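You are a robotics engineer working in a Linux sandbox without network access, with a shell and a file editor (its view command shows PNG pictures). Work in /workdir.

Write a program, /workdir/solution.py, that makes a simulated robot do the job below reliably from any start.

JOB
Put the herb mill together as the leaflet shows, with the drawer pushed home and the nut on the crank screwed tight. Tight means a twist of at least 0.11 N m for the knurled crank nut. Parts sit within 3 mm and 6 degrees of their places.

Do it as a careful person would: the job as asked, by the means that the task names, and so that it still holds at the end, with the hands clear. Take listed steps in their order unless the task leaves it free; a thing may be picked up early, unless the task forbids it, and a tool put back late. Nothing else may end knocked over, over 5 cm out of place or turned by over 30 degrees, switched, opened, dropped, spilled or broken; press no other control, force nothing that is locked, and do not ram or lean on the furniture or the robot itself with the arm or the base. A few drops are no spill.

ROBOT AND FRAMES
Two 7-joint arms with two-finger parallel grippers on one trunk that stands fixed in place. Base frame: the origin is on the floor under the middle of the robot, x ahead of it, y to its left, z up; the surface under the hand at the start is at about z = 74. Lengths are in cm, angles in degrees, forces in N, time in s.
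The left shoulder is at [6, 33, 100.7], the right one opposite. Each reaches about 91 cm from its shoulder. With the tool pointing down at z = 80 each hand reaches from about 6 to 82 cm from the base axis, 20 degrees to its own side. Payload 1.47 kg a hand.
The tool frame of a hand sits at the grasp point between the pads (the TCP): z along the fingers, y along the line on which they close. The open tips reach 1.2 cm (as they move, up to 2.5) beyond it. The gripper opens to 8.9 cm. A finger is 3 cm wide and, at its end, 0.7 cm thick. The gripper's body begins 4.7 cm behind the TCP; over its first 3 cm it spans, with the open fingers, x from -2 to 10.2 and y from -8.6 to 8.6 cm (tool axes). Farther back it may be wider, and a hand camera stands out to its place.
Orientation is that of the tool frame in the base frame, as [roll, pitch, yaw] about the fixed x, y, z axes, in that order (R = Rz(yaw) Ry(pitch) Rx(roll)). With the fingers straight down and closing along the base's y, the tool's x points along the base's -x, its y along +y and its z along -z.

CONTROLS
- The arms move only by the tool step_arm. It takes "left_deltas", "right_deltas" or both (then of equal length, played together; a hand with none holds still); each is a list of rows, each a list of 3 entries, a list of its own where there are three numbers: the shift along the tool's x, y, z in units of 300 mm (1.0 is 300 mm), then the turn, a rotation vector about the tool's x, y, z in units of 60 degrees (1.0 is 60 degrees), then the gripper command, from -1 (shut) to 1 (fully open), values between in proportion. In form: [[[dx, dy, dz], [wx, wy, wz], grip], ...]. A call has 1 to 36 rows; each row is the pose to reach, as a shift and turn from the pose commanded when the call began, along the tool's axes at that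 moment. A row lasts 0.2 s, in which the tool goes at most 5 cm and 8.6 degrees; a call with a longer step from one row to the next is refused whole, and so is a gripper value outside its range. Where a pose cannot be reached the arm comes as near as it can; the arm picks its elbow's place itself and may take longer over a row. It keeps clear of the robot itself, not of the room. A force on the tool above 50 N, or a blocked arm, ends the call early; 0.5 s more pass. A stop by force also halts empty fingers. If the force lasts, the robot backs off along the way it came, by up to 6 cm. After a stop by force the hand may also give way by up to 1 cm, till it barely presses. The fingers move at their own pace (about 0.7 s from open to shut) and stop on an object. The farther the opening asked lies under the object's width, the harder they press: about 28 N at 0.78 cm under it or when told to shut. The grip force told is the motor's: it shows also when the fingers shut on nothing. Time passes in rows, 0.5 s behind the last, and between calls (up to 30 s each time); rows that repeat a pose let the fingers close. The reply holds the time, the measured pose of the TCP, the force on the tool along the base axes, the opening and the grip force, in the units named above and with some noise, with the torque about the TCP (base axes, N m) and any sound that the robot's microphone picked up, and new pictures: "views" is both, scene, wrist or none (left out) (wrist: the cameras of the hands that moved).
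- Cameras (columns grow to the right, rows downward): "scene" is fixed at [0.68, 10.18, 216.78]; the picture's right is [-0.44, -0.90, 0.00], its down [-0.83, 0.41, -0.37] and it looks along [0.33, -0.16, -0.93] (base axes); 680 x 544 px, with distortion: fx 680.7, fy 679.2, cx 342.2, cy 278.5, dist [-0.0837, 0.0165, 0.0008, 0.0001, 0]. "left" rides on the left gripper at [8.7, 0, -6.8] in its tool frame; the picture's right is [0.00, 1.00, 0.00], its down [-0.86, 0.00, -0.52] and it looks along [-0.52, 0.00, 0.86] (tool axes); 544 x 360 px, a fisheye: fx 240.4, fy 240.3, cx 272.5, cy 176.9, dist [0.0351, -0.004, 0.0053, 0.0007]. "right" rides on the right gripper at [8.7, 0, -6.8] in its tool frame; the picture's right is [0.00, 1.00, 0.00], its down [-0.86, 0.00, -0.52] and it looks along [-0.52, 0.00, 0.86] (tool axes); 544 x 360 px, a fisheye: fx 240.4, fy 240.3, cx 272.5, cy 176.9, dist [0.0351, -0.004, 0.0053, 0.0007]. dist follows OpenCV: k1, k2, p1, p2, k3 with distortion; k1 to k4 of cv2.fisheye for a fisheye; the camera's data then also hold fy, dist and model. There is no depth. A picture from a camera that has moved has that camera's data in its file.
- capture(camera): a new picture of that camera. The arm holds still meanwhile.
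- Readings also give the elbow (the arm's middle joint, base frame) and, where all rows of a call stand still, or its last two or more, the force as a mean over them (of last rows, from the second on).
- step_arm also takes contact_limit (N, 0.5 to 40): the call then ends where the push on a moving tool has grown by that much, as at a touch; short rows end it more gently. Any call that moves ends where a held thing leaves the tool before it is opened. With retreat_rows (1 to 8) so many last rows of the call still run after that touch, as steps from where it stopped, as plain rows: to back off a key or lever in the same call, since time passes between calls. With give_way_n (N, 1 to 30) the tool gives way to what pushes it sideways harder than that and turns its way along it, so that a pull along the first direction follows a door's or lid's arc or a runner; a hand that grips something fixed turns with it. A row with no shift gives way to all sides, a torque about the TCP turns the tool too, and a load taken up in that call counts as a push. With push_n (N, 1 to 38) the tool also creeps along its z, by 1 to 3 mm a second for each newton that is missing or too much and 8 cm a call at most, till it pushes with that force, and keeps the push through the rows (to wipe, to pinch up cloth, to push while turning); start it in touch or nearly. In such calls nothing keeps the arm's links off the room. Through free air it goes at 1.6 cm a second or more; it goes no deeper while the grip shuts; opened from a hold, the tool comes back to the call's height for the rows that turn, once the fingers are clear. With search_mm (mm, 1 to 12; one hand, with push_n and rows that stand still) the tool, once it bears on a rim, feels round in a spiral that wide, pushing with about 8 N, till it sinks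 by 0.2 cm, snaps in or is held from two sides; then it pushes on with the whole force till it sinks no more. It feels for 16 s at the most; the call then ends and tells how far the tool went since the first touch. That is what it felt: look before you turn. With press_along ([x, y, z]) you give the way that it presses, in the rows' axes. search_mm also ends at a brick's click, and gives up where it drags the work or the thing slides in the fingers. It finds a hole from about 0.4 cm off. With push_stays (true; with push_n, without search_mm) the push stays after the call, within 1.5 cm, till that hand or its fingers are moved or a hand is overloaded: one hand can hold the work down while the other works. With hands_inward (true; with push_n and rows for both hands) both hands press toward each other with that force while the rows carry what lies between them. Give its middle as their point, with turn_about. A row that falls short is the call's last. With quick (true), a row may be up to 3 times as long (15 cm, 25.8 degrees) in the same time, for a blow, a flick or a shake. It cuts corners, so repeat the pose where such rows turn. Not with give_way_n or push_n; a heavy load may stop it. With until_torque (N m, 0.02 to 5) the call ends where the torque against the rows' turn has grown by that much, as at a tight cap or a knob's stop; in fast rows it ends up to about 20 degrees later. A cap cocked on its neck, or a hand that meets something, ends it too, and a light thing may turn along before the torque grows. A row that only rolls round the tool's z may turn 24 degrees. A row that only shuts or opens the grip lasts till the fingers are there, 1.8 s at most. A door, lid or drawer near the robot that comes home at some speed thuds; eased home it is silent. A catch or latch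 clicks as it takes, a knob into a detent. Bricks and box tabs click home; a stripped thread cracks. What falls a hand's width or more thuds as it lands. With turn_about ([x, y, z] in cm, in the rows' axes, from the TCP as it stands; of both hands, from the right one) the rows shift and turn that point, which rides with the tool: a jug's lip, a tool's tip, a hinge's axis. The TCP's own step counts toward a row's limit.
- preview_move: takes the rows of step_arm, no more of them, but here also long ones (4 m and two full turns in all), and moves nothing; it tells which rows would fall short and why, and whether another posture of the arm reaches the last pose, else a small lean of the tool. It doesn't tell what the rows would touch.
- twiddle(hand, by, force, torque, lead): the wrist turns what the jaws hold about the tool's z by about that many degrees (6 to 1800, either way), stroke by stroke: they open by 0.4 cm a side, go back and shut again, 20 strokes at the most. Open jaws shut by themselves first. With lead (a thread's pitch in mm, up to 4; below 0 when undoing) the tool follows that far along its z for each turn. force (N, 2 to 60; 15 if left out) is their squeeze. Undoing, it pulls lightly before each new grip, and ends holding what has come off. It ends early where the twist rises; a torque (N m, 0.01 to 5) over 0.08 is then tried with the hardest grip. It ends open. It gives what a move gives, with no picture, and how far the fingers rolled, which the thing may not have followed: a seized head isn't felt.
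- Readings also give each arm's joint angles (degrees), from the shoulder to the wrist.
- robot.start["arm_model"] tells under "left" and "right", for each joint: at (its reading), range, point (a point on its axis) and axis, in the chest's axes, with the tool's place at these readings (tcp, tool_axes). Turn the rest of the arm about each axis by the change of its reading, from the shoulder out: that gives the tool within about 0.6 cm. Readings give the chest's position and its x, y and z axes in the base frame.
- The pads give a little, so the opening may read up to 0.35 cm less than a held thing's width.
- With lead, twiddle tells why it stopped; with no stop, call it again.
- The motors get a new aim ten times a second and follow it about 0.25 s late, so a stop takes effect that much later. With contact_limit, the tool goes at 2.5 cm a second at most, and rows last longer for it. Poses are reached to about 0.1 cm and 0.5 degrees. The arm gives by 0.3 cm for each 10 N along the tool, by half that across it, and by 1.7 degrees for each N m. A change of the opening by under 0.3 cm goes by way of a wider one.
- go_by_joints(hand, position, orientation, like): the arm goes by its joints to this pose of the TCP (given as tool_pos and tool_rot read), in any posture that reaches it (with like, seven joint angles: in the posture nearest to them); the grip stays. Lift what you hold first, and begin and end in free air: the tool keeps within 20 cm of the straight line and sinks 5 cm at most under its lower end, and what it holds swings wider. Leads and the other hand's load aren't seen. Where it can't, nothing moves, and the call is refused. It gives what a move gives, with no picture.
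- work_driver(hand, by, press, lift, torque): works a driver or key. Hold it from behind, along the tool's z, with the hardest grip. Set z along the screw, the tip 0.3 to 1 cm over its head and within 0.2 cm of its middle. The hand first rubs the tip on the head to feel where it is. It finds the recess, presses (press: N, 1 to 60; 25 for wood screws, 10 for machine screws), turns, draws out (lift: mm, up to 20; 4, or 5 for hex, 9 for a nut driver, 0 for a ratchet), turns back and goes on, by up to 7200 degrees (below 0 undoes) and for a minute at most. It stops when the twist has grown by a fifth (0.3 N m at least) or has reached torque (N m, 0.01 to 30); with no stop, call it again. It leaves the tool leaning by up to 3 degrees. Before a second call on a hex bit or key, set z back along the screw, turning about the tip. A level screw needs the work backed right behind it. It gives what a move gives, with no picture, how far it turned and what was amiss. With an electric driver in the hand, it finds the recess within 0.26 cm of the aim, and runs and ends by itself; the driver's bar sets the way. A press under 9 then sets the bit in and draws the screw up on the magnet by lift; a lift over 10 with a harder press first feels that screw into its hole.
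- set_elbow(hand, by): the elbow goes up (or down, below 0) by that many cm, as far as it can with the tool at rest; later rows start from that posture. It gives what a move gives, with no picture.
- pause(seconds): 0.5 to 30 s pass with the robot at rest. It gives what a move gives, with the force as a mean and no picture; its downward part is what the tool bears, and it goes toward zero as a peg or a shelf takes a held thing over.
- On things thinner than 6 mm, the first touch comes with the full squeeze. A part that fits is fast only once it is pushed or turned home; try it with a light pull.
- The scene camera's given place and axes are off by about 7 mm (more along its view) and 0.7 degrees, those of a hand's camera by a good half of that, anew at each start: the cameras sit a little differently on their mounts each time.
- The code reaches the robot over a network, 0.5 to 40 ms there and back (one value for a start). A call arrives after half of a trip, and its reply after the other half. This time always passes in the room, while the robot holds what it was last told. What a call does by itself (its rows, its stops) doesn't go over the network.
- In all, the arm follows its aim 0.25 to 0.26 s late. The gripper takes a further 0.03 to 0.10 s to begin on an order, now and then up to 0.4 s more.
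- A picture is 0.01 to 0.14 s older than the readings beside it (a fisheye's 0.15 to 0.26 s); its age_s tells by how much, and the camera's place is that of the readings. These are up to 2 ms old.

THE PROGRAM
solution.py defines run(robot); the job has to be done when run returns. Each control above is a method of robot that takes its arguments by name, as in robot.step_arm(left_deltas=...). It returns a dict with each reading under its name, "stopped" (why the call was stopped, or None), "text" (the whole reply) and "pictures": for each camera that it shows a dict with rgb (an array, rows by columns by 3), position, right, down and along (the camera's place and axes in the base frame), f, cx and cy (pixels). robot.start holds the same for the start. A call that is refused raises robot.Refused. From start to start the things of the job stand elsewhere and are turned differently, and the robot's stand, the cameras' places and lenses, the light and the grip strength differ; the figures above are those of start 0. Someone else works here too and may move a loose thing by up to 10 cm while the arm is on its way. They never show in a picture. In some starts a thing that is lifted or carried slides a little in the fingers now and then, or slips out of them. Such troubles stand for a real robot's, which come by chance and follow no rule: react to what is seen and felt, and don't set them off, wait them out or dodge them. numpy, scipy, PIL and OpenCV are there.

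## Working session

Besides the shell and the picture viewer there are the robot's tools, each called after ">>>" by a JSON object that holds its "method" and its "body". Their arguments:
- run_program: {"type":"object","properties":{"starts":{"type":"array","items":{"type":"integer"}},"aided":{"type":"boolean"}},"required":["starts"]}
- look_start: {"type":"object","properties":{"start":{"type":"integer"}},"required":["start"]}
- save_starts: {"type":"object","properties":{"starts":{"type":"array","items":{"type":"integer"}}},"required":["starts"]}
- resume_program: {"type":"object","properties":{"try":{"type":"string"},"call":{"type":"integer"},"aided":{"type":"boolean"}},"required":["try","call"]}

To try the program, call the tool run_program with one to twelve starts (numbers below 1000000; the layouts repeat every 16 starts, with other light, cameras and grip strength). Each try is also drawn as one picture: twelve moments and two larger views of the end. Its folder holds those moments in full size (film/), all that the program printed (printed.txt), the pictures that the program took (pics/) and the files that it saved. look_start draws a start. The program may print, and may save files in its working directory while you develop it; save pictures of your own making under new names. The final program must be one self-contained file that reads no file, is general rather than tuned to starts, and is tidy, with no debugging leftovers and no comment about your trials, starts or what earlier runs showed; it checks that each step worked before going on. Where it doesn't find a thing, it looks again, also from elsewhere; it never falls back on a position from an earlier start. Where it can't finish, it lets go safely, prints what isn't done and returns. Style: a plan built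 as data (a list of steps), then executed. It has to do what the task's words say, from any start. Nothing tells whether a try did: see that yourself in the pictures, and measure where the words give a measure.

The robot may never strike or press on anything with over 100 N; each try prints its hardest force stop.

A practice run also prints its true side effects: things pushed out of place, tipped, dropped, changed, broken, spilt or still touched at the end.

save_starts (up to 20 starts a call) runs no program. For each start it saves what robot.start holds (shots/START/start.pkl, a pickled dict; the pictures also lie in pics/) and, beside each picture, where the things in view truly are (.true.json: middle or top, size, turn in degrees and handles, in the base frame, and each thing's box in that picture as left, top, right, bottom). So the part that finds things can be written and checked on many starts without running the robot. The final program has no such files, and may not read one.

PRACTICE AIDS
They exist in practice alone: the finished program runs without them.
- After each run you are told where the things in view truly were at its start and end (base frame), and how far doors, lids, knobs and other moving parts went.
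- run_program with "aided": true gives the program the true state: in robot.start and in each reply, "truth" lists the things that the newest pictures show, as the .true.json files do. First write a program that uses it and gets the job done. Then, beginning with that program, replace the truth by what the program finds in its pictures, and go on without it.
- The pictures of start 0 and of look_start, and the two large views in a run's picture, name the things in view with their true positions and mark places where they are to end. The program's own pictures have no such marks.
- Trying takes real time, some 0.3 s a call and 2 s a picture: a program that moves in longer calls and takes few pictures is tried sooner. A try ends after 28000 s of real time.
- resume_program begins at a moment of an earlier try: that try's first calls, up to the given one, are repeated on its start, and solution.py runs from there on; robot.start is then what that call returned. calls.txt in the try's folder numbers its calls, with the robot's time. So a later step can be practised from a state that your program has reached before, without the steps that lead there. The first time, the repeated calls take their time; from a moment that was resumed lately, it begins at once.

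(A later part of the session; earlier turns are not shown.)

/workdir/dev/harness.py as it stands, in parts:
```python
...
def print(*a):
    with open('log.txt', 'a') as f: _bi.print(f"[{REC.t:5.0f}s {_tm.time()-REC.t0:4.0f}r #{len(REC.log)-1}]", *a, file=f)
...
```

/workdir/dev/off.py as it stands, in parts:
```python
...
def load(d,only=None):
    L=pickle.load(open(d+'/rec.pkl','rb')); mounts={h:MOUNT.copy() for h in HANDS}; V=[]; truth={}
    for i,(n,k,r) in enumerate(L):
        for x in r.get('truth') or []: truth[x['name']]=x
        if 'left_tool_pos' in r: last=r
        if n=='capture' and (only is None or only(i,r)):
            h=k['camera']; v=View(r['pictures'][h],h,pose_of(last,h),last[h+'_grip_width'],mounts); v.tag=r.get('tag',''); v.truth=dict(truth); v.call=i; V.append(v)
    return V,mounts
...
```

```bash
cd /workdir && sed -n 296,308p src/7_job.py; cat dev/harness.py; echo ------; cat dev/off.py; echo -----; cat dev/t7.py; echo ----; cat dev/lay.py; echo; cat dev/base1.py | head -110; ls runs
```

```text
        body, support = scene.measure(BODY, [view], before, (0.2, 0.2, 0, 0, 0, 0.3), (4, 3, 2, 2), held=held)
        if support < 0.35:
            raise Setback("the body is no longer where it was")
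        scene.poses[BODY] = body
        return body @ inverse(before) @ grasp.goal

    def over_spindle(self, seat):
        """A seat moved sideways to where the top of the spindle has been seen."""
        top = place(self.scene.pose(SPINDLE), (0, 0, 12.5))
        return shift(*(top - origin(seat))[:2]) @ seat

    # the steps of the plan



# ======== DEV HARNESS
import pickle as _pk, time as _tm, builtins as _bi, traceback as _tb
np.set_printoptions(precision=2, suppress=True, linewidth=200)
class Rec:
    def __init__(s, r):
        s.r = r; s.Refused = r.Refused; s.start = r.start; s.log = [('start', {}, r.start)]; s.truth = {}; s.t = 0; s.t0 = _tm.time(); s.note(r.start)
    def note(s, rep):
        for x in rep.get('truth') or []: s.truth[x['name']] = x
        s.t = rep.get('time', s.t)
    def __getattr__(s, n):
        def f(**k):
            rep = getattr(s.r, n)(**k); s.note(rep); s.log.append((n, k, rep)); return rep
        return f
    def save(s):
        _pk.dump(s.log, open('rec.pkl', 'wb'))
REC = None
def print(*a):
    with open('log.txt', 'a') as f: _bi.print(f"[{REC.t:5.0f}s {_tm.time()-REC.t0:4.0f}r #{len(REC.log)-1}]", *a, file=f)
TRUE = {BODY: 'herb mill body', DRAWER: 'powder drawer', RING: 'ring burr', SPINDLE: 'burr spindle', HOPPER: 'brass hopper', COVER: 'hopper cover', CRANK: 'mill crank', NUT: 'knurled crank nut'}
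def true_pose(name, truth=None):
    t = (truth or REC.truth).get(TRUE[name])
    if t is None: return None
    return standing(*t['centre'][:2], t['yaw'], t['foot_top_z'][0]) @ shift(x=-3.7 * (name == CRANK))
_run = run
def run(robot):
    global REC
    REC = Rec(robot)
    try: _run(REC)
    except Exception: print(_tb.format_exc()); raise
    finally: print('end'); REC.save()
------
import pickle,glob,sys,time,json,os
sys.path.insert(0,'/workdir/dev')
_src=''.join(open(f).read() for f in sorted(glob.glob('/workdir/src/[1-9]*.py')))
exec(compile(_src,'/tmp/all.py','exec')); open('/tmp/all.py','w').write(_src)
from mont import mont
np.set_printoptions(precision=2, suppress=True, linewidth=200)
TRUE = {BODY: 'herb mill body', DRAWER: 'powder drawer', RING: 'ring burr', SPINDLE: 'burr spindle', HOPPER: 'brass hopper', COVER: 'hopper cover', CRANK: 'mill crank', NUT: 'knurled crank nut'}
PERIOD={BODY:360,DRAWER:360,RING:180,SPINDLE:90,HOPPER:1e-3,COVER:1e-3,CRANK:360,NUT:1e-3}
def true_pose(name,truth):
    t = truth.get(TRUE.get(name,name))
    if t is None: return None
    return standing(*t['centre'][:2], t['yaw'], t['foot_top_z'][0]) @ shift(x=-3.7 * (name == CRANK))
def pose_of(r,hand):
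    a,b,c=r[hand+'_tool_rot']; return shift(*r[hand+'_tool_pos'])@turn(z=c)@turn(y=b)@turn(x=a)
def load(d,only=None):
    L=pickle.load(open(d+'/rec.pkl','rb')); mounts={h:MOUNT.copy() for h in HANDS}; V=[]; truth={}
    for i,(n,k,r) in enumerate(L):
        for x in r.get('truth') or []: truth[x['name']]=x
        if 'left_tool_pos' in r: last=r
        if n=='capture' and (only is None or only(i,r)):
            h=k['camera']; v=View(r['pictures'][h],h,pose_of(last,h),last[h+'_grip_width'],mounts); v.tag=r.get('tag',''); v.truth=dict(truth); v.call=i; V.append(v)
    return V,mounts
def err(name,pose,truth):
    T=true_pose(name,truth); return np.r_[origin(pose)-origin(T),wrap(yaw_of(pose)-yaw_of(T),PERIOD[name]),tilt_of(pose)-truth[TRUE[name]]['tilt']]
def overlay(v,items,size=400,covers=(),full=False,gamma=.7):
    U=[];C=[]
    for shape,pose in items:
        p,g,gap,cl=v.match(shape,pose,2,covers); U.append(v.project(p)); C.append(cl*np.exp(-.5*(gap/.8)**2))
    u=np.vstack(U); c=np.concatenate(C); rgb=v.lens['rgb']
    if full or not len(u): im=cv2.resize(rgb,None,fx=size/544,fy=size/544,interpolation=cv2.INTER_CUBIC); q=(u+.5)*size/544-.5
    else:
        lo,hi=u.min(0),u.max(0); ctr=np.round((lo+hi)/2); r=int((hi-lo).max()/2+8); k=size/(2*r+1)
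        im=cv2.resize(cv2.getRectSubPix(rgb,(2*r+1,2*r+1),tuple(map(float,ctr))),(size,size),interpolation=cv2.INTER_CUBIC); q=(u-ctr+r+.5)*k-.5
    im=(255*(im/255.)**gamma).astype(np.uint8)
    for a,w in zip(q,c): cv2.circle(im,(int(round(a[0]*8)),int(round(a[1]*8))),9,(int(255*(1-w)),int(255*w),0),-1,cv2.LINE_AA,3)
    return im
COL=sorted(glob.glob('/workdir/runs/01[34]_start*'))
-----
from off import *
cal=pickle.load(open('/tmp/cal.pkl','rb')); ims=[]; out={}
for d in COL[int(sys.argv[1])::2]:
    V,M=load(d,lambda i,r:r['tag']=='survey'); T=V[-1].truth; S=Scene(); t=time.time()
    S.map_table(V); B=S.search_body(V); t1=time.time()-t
    M.update(cal[d][0]); S.poses[BODY]=cal[d][1]; t=time.time(); S.map_table(V); t2=time.time()-t; t=time.time()
    sup={}; f=S.find_part
    def g(n,o,h): r=f(n,o,h); sup[n]=r[0]; return r
    S.find_part=g; miss=S.find_parts(V,.45); del S.find_part; S.complete=True
    print(d[-7:],'body',err(BODY,B,T)[:2],miss,'t %.1f %.1f %.1f'%(t1,t2,time.time()-t))
    for n in S.loose(): print('   ',f'{n:10s} {sup[n]:.2f}',err(n,S.poses[n],T),'' if is_flat(S.poses[n]) else 'TILT %.0f'%tilt_of(S.poses[n]))
    H=S.heights(0)-TABLE; im=cv2.applyColorMap(np.uint8(np.clip(np.sqrt(H)*48,0,255)),cv2.COLORMAP_TURBO)[...,::-1].copy(); im[S.bare&(H==0)]=(150,110,60); im[~S.table&(H==0)]=0
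    for k,sz in(('mill leaflet',(21,9.65)),('crank board',(13.5,10)),('burr board',(13.5,10))):
        P=standing(*T[k]['centre'][:2],T[k]['yaw']); c=np.stack(cells_of(place(P,[[a*sz[0],b*sz[1],0] for a,b in((1,1),(1,-1),(-1,-1),(-1,1))]))[::-1],-1).astype(np.int32); cv2.polylines(im,[c],True,(255,255,255),1)
    ims.append(im[::-1,::-1]); out[d]=(S,T)
mont(ims,3,f'/tmp/{"ab"[int(sys.argv[1])]}.png'); pickle.dump({d:(S.__dict__,T) for d,(S,T) in out.items()},open(f'/tmp/scenes{sys.argv[1]}.pkl','wb'))
----
import json,glob,pickle,numpy as np
SH={'left':np.array([6,33.]),'right':np.array([6,-33.])}
def layout(s):
    T={}
    for f in glob.glob(f'/workdir/shots/{s}/pics/*.true.json'):
        for t in json.load(open(f))['things']: T[t['name']]=t
    return T
if __name__=='__main__':
  for s in range(16):
    T=layout(s); out=f'{s:2d} '
    for n,k in (('herb mill body','B'),('powder drawer','D'),('ring burr','R'),('burr spindle','S'),('brass hopper','H'),('hopper cover','C'),('mill crank','K'),('knurled crank nut','N')):
        t=T.get(n)
        if not t: out+=f'{k}:?  '; continue
        c=np.array(t['centre'][:2]); out+=f"{k}({c[0]:.0f},{c[1]:.0f},{t['yaw']:.0f}{'/t%d'%t['tilt'] if t['tilt'] else ''}|L{np.linalg.norm(c-SH['left']):.0f} R{np.linalg.norm(c-SH['right']):.0f}) "
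    print(out)

import numpy as np, cv2, pickle
from scipy.spatial.transform import Rotation as Rot
np.set_printoptions(precision=2,suppress=True,linewidth=170)
def rpy(r): return Rot.from_euler('xyz', r, degrees=True).as_matrix()
def Rz(a): return Rot.from_euler('z', a, degrees=True).as_matrix()
def Ry(a): return Rot.from_euler('y', a, degrees=True).as_matrix()
def Rx(a): return Rot.from_euler('x', a, degrees=True).as_matrix()
def wrap(a,m=360): return (a+m/2)%m-m/2
def uv(a): return np.array([np.cos(np.radians(a)),np.sin(np.radians(a)),0])
FLIP=np.diag([1.,-1,-1]); Z=np.array([0,0,1.])
def down(yaw,tilt=0): return Rz(yaw)@Ry(-tilt)@FLIP
SH={'left':np.array([6,33.]),'right':np.array([6,-33.])}
def azim(h,p): return np.degrees(np.arctan2(p[1]-SH[h][1],p[0]-SH[h][0]))
def split(R):
    z=R[:,2]; ax=np.cross(-Z,z); s=np.linalg.norm(ax); sw=ax/max(s,1e-9)*np.arctan2(s,-z[2])
    Q=Rot.from_rotvec(-sw).as_matrix()@R
    return sw,np.degrees(np.arctan2(Q[1,0],Q[0,0]))
def join(sw,tw): return Rot.from_rotvec(sw).as_matrix()@Rz(tw)@FLIP
CAMP=np.array([8.7,0,-6.8]); CAMA=np.array([-0.5166,0,0.8562])
def G(w): return float(np.clip(w/8.9*2-1,-1,1))
import time
class Timed:
    def __init__(s,r): s.r=r; s.Refused=r.Refused; s.t=r.start['time']
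    def __getattr__(s,n):
        def f(**k):
            t=time.time(); rep=getattr(s.r,n)(**k); t2=rep.get('time',s.t)
            with open('times.txt','a') as o: o.write(f"{n} real {time.time()-t:.2f} sim {t2-s.t:.2f} {[x for x in k if 'deltas' not in x]}\n")
            s.t=t2; return rep
        return f
class Bot:
    def __init__(s,robot):
        s.r=Timed(robot); s.last=robot.start; s.shots=[]
        s.grip={h:(G(s.last[h+'_grip_width']) if s.last[h+'_gripper_force']<5 else -1.) for h in SH}
        s.truth={}
        s.note(robot.start)
        s.cmd={h:s.pose(h) for h in ('left','right')}
    def note(s,rep):
        if 'left_tool_pos' in rep: s.last=rep
        for x in rep.get('truth') or []: s.truth[x['name']]=x
        return rep
    def pose(s,h): return np.array(s.last[h+'_tool_pos']),rpy(s.last[h+'_tool_rot'])
    def twist_now(s,h):
        j7=s.last[h+'_joint angles'][6]; p,R=s.cmd[h]; g=azim(h,p)+(-j7 if h=='right' else j7)*SIGN
        return g+wrap(split(R)[1]-g)
    def rows(s,h,way,step=4.5,turn=8.0):
        p,R=s.cmd[h]; out=[]; sw=split(R)[0]; tw=s.twist_now(h)
        for q,Q,g in way:
            sw2,tw2=split(Q); a=azim(h,q); near=tw+wrap(tw2-tw); tw2=near if abs(near-a)<170 else a+wrap(tw2-a)
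            ang=np.degrees(np.linalg.norm(sw2-sw)); ang=np.hypot(ang,abs(tw2-tw)+0.3*ang)
            n=max(1,int(np.ceil(max(np.linalg.norm(q-p)/step,ang/turn))))
            for i in range(1,n+1):
                t=i/n; out.append((p+(q-p)*t,join(sw+(sw2-sw)*t,tw+(tw2-tw)*t),g))
            p,sw,tw=q,sw2,tw2
        return out
    def play(s,h,pts,**kw):
        for k in range(0,len(pts),36):
            p0,R0=s.cmd[h]
            rows=[[list(map(float,R0.T@(p-p0)/30)),list(map(float,np.degrees(Rot.from_matrix(R0.T@R).as_rotvec())/60)),float(g)] for p,R,g in pts[k:k+36]]
            rep=s.note(s.r.step_arm(**{h+'_deltas':rows},**kw))
            p,R,g=pts[k:k+36][-1]; s.grip[h]=g
            mp,mR=s.pose(h)
            if rep['stopped'] or 'out of reach' in rep['text'] or 'push_n' in kw or 'give_way_n' in kw:
                s.cmd[h]=(mp,mR)
                if 'out of reach' in rep['text']: print('   !!',s.extra(rep))
                if rep['stopped']: break
            else: s.cmd[h]=(p,R)
        return rep
    def extra(s,rep): return [l for l in rep['text'].split('\n') if not l.startswith(('left_','right_','chest','time','pictures')) and 'joints allow' not in l and 'so far' not in l]
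    def move(s,h,p=None,R=None,w=None,step=4.5,turn=8.0,hold=0,**kw):
        p=s.cmd[h][0] if p is None else np.array(p,float); R=s.cmd[h][1] if R is None else R; g=s.grip[h] if w is None else G(w)
        pts=s.rows(h,[(p,R,g)],step,turn); pts+=[pts[-1]]*hold
        return s.play(h,pts,**kw)
    def by(s,h,d,**kw): return s.move(h,s.cmd[h][0]+d,**kw)
    def travel(s,h,p,R,w=None,zs=98,hold=1):
        c,C=s.cmd[h]; p=np.array(p,float); g=s.grip[h] if w is None else G(w)
        way=[(np.array([c[0],c[1],max(c[2],zs)]),C,s.grip[h]),(np.array([p[0],p[1],max(p[2],zs)]),R,g),(p,R,g)]
        pts=s.rows(h,way); return s.play(h,pts+[pts[-1]]*hold)
    def settle(s,h,p=None,R=None):
        p=s.cmd[h][0] if p is None else np.array(p,float); R=s.cmd[h][1] if R is None else R
        for i in range(3):
            mp,mR=s.pose(h)
            if np.linalg.norm(mp-p)<0.03 and np.degrees(Rot.from_matrix(mR.T@R).magnitude())<0.25: break
            if i: s.cmd[h]=(mp,mR)
            s.move(h,p,R,hold=2)
    def say(s,h,tag=''):
        L=s.last; p,R=s.pose(h)
        print(f"{tag}: t={L['time']} p={p} e={p-s.cmd[h][0]} rot={L[h+'_tool_rot']} F={L[h+'_ft_force']} T={L[h+'_ft_torque']} w={L[h+'_grip_width']} gf={L[h+'_gripper_force']}",[x.split('; the commanded')[0] for x in s.extra(L)])
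    def shot(s,cam,tag=''):
        rep=s.r.capture(camera=cam); s.note(rep)
        pic=dict(rep['pictures'][cam]); pic['tag']=tag; pic['cam']=cam
        if cam!='scene': pic['tool']=s.pose(cam); pic['width']=s.last[cam+'_grip_width']
        pic['truth']=dict(s.truth)
        s.shots.append(pic); return pic
    def aim(s,h,target,dist,yaw,tilt=0):
        R=down(yaw,tilt); cam=np.array(target)-dist*(R@CAMA)
        return cam-R@CAMP,R
    def tr(s,*names):
        for n in names:
            t=s.truth[n]; print('   truth',n,t['centre'],t['yaw'],t['tilt'],t['foot_top_z'])
    def save(s,name='shots.pkl'): pickle.dump(s.shots,open(name,'wb'))
SIGN=1
def tip(w): return float(np.interp(w,[0.35,1.46,3,4.5,6,7.46,8.89],[2.48,2.54,2.5,2.35,2.1,1.74,1.24]))
import builtins
def print(*a):
    with open('log.txt','a') as f: builtins.print(*a,file=f)
BODY,DRAWER,RING,SPINDLE,HOPPER,COVER,CRANK,NUT='herb mill body','powder drawer','ring burr','burr spindle','brass hopper','hopper cover','mill crank','knurled crank nut'
002_start2
003_start2
004_start12
005_start12
006_start3
007_start8
008_start1
008_start14
008_start8
009_start0
009_start1
009_start10
009_start11
009_start13
009_start14
009_start2
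009_start4
009_start5
009_start6
009_start7
009_start9
010_start8
012_start24
012_start40
012_start56
012_start8
013_start16
013_start17
013_start18
013_start19
013_start20
013_start21
013_start22
013_start23
014_start25
014_start26
014_start27
014_start28
014_start29
014_start30
014_start31
014_start72
```

```bash
cd /workdir && cat dev/exp8.py; ls runs/014_start25 shots/0; python3 - <<'E'
import json
print(json.dumps(json.load(open('shots/0/pics/000_scene.true.json')))[:3000]) if True else None
E
```

```text
def run(robot):
    b=Bot(robot); T=b.truth; print('wall',time.strftime('%H:%M:%S'))
    V=VAR[min(VAR,key=lambda k:abs(k+.4-robot.start['left_tool_pos'][0]))]; print('variant',V)
    PARK={'left':([28,38,104],down(-40)),'right':([28,-38,104],down(40))}
    for h in SH: b.move(h,*PARK[h])
    b.shot('scene','parked')
    C=np.array(T[BODY]['centre']); C[2]=74; Y=T[BODY]['yaw']; RB=Rz(Y)
    def foot(n): t=T[n]; return np.array([*t['centre'][:2],t['foot_top_z'][0]]),Rz(t['yaw'])
    def pick(h,n,local,dyaw,w,tilt=0,zs=92,fixed=None):
        for k in range(3):
            o,R=foot(n); yaw=T[n]['yaw']+dyaw if fixed is None else fixed; Q=down(yaw,tilt); p=o+R@np.array(local)-Q[:,2]*tip(w-2.5)
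            b.travel(h,p+[0,0,5],Q,w=w,zs=zs if k==0 else 0); b.shot(h,n+' hover')
            if np.linalg.norm(foot(n)[0]-o)<.3: break
        b.move(h,p+[0,0,.4],step=1.5,hold=1); b.move(h,p)
        b.move(h,w=0); b.say(h,'shut '+n); mp,mR=b.pose(h); b.shot(h,n+' gripped')
        v=mR.T@(o-mp); v[1]=-(mR.T@R@np.array(local))[1]
        return -R.T@mR@v,R.T@mR
    def check(h,n): b.shot(h,n+' placed'); b.tr(n,BODY); b.save()
    def fine(h,p,Q,lever,ax=Z):
        for i in range(6):
            b.move(h,p,Q); mp,mR=b.pose(h); e=mp+mR@lever-p-Q@lever; e-=ax*(e@ax)
            if np.linalg.norm(e)<.05: break
            b.cmd[h]=(b.cmd[h][0]+e*.5,b.cmd[h][1])
        print('   fine',i,e)
    def put(h,n,g,o,R,up,zs,tol=.3,way=False):
        p=o+R@g[0]; Q=R@g[1]; lever=Q.T@(o-p)
        b.travel(h,p+[0,0,up+1.5],Q,zs=zs); b.shot(h,n+' over'); b.tr(n)
        z=up
        for d in [(0,0),(0,0),(.1,0),(-.1,0),(0,.1),(0,-.1),(.15,.15),(-.15,-.15),(.15,-.15),(-.15,.15)]:
            q=p+[d[0],d[1],0]; fine(h,q+[0,0,z],Q,lever)
            b.move(h,q-[0,0,.6],step=0.25,contact_limit=3,**({'give_way_n':1} if way else {})); e=b.pose(h)[0]-p; b.say(h,'down'); print('   left to go',e)
            if e[2]<tol: break
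            z=e[2]+.3; b.by(h,[0,0,.4])
        b.shot(h,n+' down'); b.tr(n)
        return e[2]<tol
    def free(h,n,w,up): b.move(h,w=w); b.by(h,[0,0,up]); check(h,n)
    h='left'
    g=pick(h,DRAWER,[0,-1.2,1.5],-90,8)
    Q=RB@down(-90); at=lambda x,y,z:C+RB@(np.array([x,y-5.2-6.1,2.26+z])+[0,g[0][1],g[0][2]])
    b.travel(h,at(0,-1.5,0),Q,zs=91); b.shot(h,'drawer before'); b.tr(DRAWER)
    for d in ((0,0),(-.1,0),(.1,0),(0,.1),(0,-.1),(-.1,-.1),(.1,-.1),(0,.2),(0,-.2)):
        fine(h,at(d[0],-.3,d[1]),Q,np.array([-7.3,0,2]),RB[:,1])
        b.move(h,at(d[0],.9,d[1]),step=0.3,contact_limit=4); e=RB.T@(b.pose(h)[0]-at(0,0,0)); print('   at',d,e)
        if e[1]>.4: break
    if e[1]>.4:
        for i in range(3):
            kw=[dict(give_way_n=1.5,contact_limit=10),dict(give_way_n=1.5),dict(give_way_n=3,contact_limit=12),dict(contact_limit=12)][V]
            b.by(h,RB@[0,5.1-e[1],0],step=.3,**kw); b.say(h,'deep'); e=RB.T@(b.pose(h)[0]-at(0,0,0)); print('   at',e)
            if e[1]>4.6: break
        b.shot(h,'drawer deep'); b.tr(DRAWER,BODY)
        b.move(h,w=7); b.by(h,[0,0,5]); b.shot(h,'drawer free'); b.tr(DRAWER)
        y=-17.4+e[1]
        if V%2: p=C+RB@[0,y-2.2,3.4+2.5]; b.move(h,p+[0,0,5],w=0); b.move(h,p,step=1.5); goal=-8.3-1.47
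        else: p=C+RB@[0,y-.4,3.4+2.5]; b.move(h,p+[0,0,5],w=3.5); b.move(h,p,step=1.5); b.move(h,w=0); b.say(h,'knob'); goal=-8.3-.4
        for i in range(2):
            b.move(h,C+RB@[0,goal+.8,5.9],step=0.3,contact_limit=8,**({'give_way_n':1.5} if V<2 else {})); b.say(h,'home'); print(RB.T@(b.pose(h)[0]-C),goal)
        b.shot(h,'home'); b.tr(DRAWER)
        if V%2: b.by(h,RB@[0,-1,0])
        else: b.move(h,w=3.5)
        b.by(h,[0,0,10]); check(h,DRAWER)
    else:
        b.move(h,at(0,-6,0)); b.by(h,[0,0,-2.2]); b.move(h,w=8); b.by(h,[0,0,10])
    g=pick(h,RING,[0,0,0.9],0,7)
    put(h,RING,g,C+[0,0,9],Rz(Y+180*(abs(wrap(Y-azim(h,C)))>90)),1.,93,.2,V==1); free(h,RING,6,4)
    g=pick(h,SPINDLE,[0,0,8.5],90,4,zs=96)
    put(h,SPINDLE,g,C+[0,0,7],Rz(Y),2.6,101,way=V==1); free(h,SPINDLE,3.5,6)
    g=pick(h,HOPPER,[0,0,3.2],0,8.4,zs=101,fixed=-25)
    put(h,HOPPER,g,C+[0,0,10.2],Rz(T[HOPPER]['yaw']),1.3,102,way=V==1); free(h,HOPPER,7.5,8)
    b.travel(h,*PARK[h],zs=102); h='right'
    g=pick(h,COVER,[0,0,1.3],0,5,fixed=20)
    put(h,COVER,g,C+[0,0,15.2],Rz(T[COVER]['yaw']),3.9,100,way=V==1); free(h,COVER,4,8)
    g=pick(h,CRANK,[-3.7,0,0.15],180,4.7,zs=102)
    o=np.array([*T[SPINDLE]['centre'][:2],74+17.75]); R=Rz(Y+wrap(T[SPINDLE]['yaw']-Y,90)); print('spindle',o,T[SPINDLE]['yaw'],Y)
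    if not put(h,CRANK,g,o+R@[3.7,0,0],R,2.4,100,way=V==1): return
    if V==2: b.move(h,push_n=15,hold=8); b.say(h,'push crank')
    free(h,CRANK,3.5,6)
    g=pick(h,NUT,[0,0,0.55],0,5,tilt=15,zs=102,fixed=azim(h,T[NUT]['centre']))
    b.travel(h,np.array([40,-14,74.2])+Rz(T[NUT]['yaw'])@g[0],b.cmd[h][1],zs=82); b.by(h,[0,0,-.5],step=.2,contact_limit=3); b.move(h,w=5); b.by(h,[0,0,5]); b.shot(h,'staged'); b.tr(NUT)
    g=pick(h,NUT,[0,0,0.6],0,5,zs=0,fixed=100)
    o=np.array([*T[SPINDLE]['centre'][:2],74+18.6]); p=o+Rz(T[NUT]['yaw'])@g[0]+[.2*(V==3),0,0]; Q=b.cmd[h][1]
    b.travel(h,p+[0,0,2.5],Q,zs=101); fine(h,p+[0,0,1.7],Q,np.array([0,0,2.5])); b.shot(h,'nut over'); b.tr(NUT,SPINDLE)
    b.move(h,p,step=.2,contact_limit=3); b.say(h,'down'); print('left',b.pose(h)[0]-p); b.shot(h,'nut down'); b.tr(NUT,CRANK,SPINDLE); b.save()
    def block():
        R=down(105,-70); p=C+uv(105)*5.5+[0,0,19.6]-R[:,2]*2.5
        b.move('left',p+uv(105)*12+[0,0,2],R,w=0); b.say('left','block near'); b.move('left',p,step=1,contact_limit=4); b.say('left','block'); print(b.last['left_joint angles'],b.last['left_elbow']); b.shot('left','block')
    def state(tag): b.say(h,tag); print('   left F',b.last['left_ft_force'],'j7',b.last['right_joint angles'][6]); b.shot(h,tag); b.tr(NUT,CRANK)
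    if V in(1,2,3): block()
    if V!=1:
        for i in range(2): b.move(h,R=Rz(-85)@b.cmd[h][1],push_n=3); state('roll')
        c=b.cmd[h][0]; b.by(h,[0,0,.4],step=.1,contact_limit=2); state('pull'); b.move(h,c)
    if V==2:
        for i in range(25):
            b.move(h,w=3.7); b.move(h,R=down(15),turn=23); b.move(h,R=down(100),turn=23); b.move(h,w=0)
            for a in (15,-70):
                rep=b.move(h,b.cmd[h][0]-[0,0,.025],down(a),turn=23,until_torque=.1)
                if rep['stopped']: break
            b.say(h,'stroke')
            if i%3==0 or rep['stopped']: state('stroke')
            if rep['stopped']: break
    for i in range(5):
        rep=b.note(b.r.twiddle(hand=h,by=720 if i==0 else 1800,force=15,torque=0.15,lead=1.0 if V==3 else 1.25)); state('twiddle')
        if 'nothing' in rep['text'] or 'twist' in str(rep['stopped']) or (V==0 and i==1): 
            if V==0 and i==1: block(); continue
            break
    b.cmd[h]=b.pose(h); b.move(h,w=5); b.by(h,[0,0,6]); b.shot('left','side'); b.by('left',uv(105)*8); b.shot('left','side'); b.shot(h,'end'); b.tr(NUT,CRANK,SPINDLE,COVER,HOPPER,RING,DRAWER)
    b.save(); print('wall',time.strftime('%H:%M:%S'))
runs/014_start25:
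calls.txt
film
film.png
log.txt
pics
printed.txt
rec.pkl
solution.py

shots/0:
pics
start.pkl
{"time_s": 0.0, "things": [{"name": "herb mill body", "centre": [58.1, -1.8, 78.8], "size": [13.2, 13.2, 9.7], "yaw": 71.0, "tilt": 0, "foot_top_z": [74.0, 83.7], "box": [254, 238, 312, 309]}, {"name": "powder drawer", "centre": [62.0, 29.5, 77.0], "size": [7.2, 12.2, 4.4], "yaw": -90.0, "tilt": 0, "foot_top_z": [74.8, 79.2], "box": [118, 288, 165, 343]}, {"name": "ring burr", "centre": [36.7, 8.2, 75.1], "size": [5.7, 4.5, 2.2], "yaw": -85.0, "tilt": 0, "foot_top_z": [74.0, 76.2], "box": [266, 369, 292, 392]}, {"name": "burr spindle", "centre": [66.6, 14.0, 81.4], "size": [2.9, 2.9, 12.9], "yaw": -90.0, "tilt": 0, "foot_top_z": [75.0, 87.9], "box": [187, 251, 195, 258]}, {"name": "brass hopper", "centre": [57.2, -15.6, 76.8], "size": [5.9, 5.9, 5.6], "yaw": -14.0, "tilt": 0, "foot_top_z": [74.0, 79.6], "box": [323, 235, 351, 268]}, {"name": "hopper cover", "centre": [45.7, -18.0, 75.2], "size": [5.9, 5.9, 2.4], "yaw": 97.0, "tilt": 0, "foot_top_z": [74.0, 76.4], "box": [357, 281, 384, 307]}, {"name": "mill crank", "centre": [40.4, -39.0, 75.9], "size": [9.6, 2.4, 3.8], "yaw": 28.0, "tilt": 0, "foot_top_z": [74.0, 77.8], "box": [445, 257, 484, 291]}, {"name": "knurled crank nut", "centre": [57.2, -32.8, 75.7], "size": [2.8, 2.8, 1.8], "yaw": 138.0, "tilt": 0, "foot_top_z": [74.8, 76.6], "box": [398, 218, 410, 231]}, {"name": "burr board", "centre": [62.1, 22.0, 75.5], "size": [27.0, 20.0, 3.0], "yaw": -90.0, "tilt": 0, "foot_top_z": [74.0, 77.0], "box": [104, 253, 249, 374]}, {"name": "crank board", "centre": [61.1, -35.2, 74.5], "size": [27.0, 20.0, 1.1], "yaw": -87.0, "tilt": 0, "foot_top_z": [74.0, 75.1], "box": [335, 153, 453, 269]}]}
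```

```bash
cd /workdir/dev && (python3 t7.py 0 > /tmp/t7_0.txt 2>&1 & python3 t7.py 1 > /tmp/t7_1.txt 2>&1; wait); cat /tmp/t7_0.txt | head -30; tail -3 /tmp/t7_1.txt; cat > /workdir/build.sh <<'E'
#!/bin/bash
cd /workdir
cat src/1_core.py src/2_shapes.py src/2b_parts.py src/3_vision.py src/4_arms.py src/5_scene.py src/6_planning.py src/7_job.py > solution.py
[ "$1" = dev ] && cat dev/harness.py >> solution.py
python3 -c "import ast;ast.parse(open('solution.py').read())" && wc -l solution.py
E
chmod +x /workdir/build.sh; cat /workdir/runs/014_start25/calls.txt | head -20
```

```text
start16 body [-0.35  0.05] [] t 5.4 2.8 20.4
    spindle    0.62 [-0.04 -0.01  0.   -0.02  0.  ] 
    drawer     0.67 [-0.05  0.05  0.    0.    0.  ] 
    hopper     0.71 [0.02 0.07 0.   0.   0.  ] 
    cover      0.75 [-0.02 -0.    0.   -0.    0.  ] 
    crank      0.73 [ 0.01 -0.05  0.    0.47  0.  ] 
    ring burr  0.63 [ 0.01  0.06  0.   84.73  0.  ] 
    nut        0.79 [ 0.    0.06 -0.    0.    0.  ] 
start18 body [0.25 0.15] [] t 5.2 2.6 19.0
    spindle    0.66 [-0.03 -0.03  0.   -0.09  0.  ] 
    drawer     0.72 [-0.02  0.03  0.    0.08  0.  ] 
    hopper     0.69 [-0.04 -0.    0.   -0.    0.  ] 
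    cover      0.79 [ 0.03  0.06  0.   -0.    0.  ] 
    crank      0.76 [ 0.02  0.06  0.   -0.54  0.  ] 
    ring burr  0.63 [ 0.06  0.08  0.   59.77  0.  ] 
    nut        0.74 [-0.01  0.03  0.   -0.    0.  ] 
start20 body [0.3 0.3] [] t 4.7 2.3 15.1
    spindle    0.62 [ 0.05 -0.06  0.   -0.04  0.  ] 
    drawer     0.77 [ 0.03  0.04 -0.    0.3   0.  ] 
    hopper     0.77 [ 0.05 -0.04  0.   -0.    0.  ] 
    cover      0.78 [ 0.01 -0.09  0.   -0.    0.  ] 
    crank      0.79 [ 0.05 -0.15  0.    0.32  0.  ] 
    ring burr  0.76 [-0.05 -0.02 -0.    0.67  0.  ] 
    nut        0.80 [ 0.13 -0.03 -0.    0.    0.  ] 
start22 body [0.  0.1] [] t 3.1 2.3 12.9
    spindle    0.62 [-0.04  0.06  0.    0.32  0.  ] 
    drawer     0.69 [-0.02  0.05 -0.    0.44  0.  ] 
    hopper     0.70 [-0.07  0.04  0.    0.    0.  ] 
    cover      0.77 [0.08 0.   0.   0.   0.  ] 
    crank      0.69 [ 0.01  0.03  0.   -0.04  0.  ] 
    crank      0.78 [ 0.02 -0.01  0.   -0.05  0.  ] 
    ring burr  0.74 [ 0.16  0.09  0.   26.18  0.  ] 
    nut        0.78 [ 0.1  -0.03 -0.   -0.    0.  ] 
1 5.8 s step_arm
2 5.8 s capture
3 5.8 s capture
4 7.7 s step_arm
5 7.7 s capture
6 7.8 s capture
7 9.9 s step_arm
8 9.9 s capture
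9 9.9 s capture
10 12.0 s step_arm
11 12.0 s capture
12 12.0 s capture
13 14.2 s step_arm
14 18.1 s step_arm
15 18.1 s capture
16 21.8 s step_arm
17 21.8 s capture
18 25.5 s step_arm
19 25.5 s capture
20 30.1 s step_arm
```

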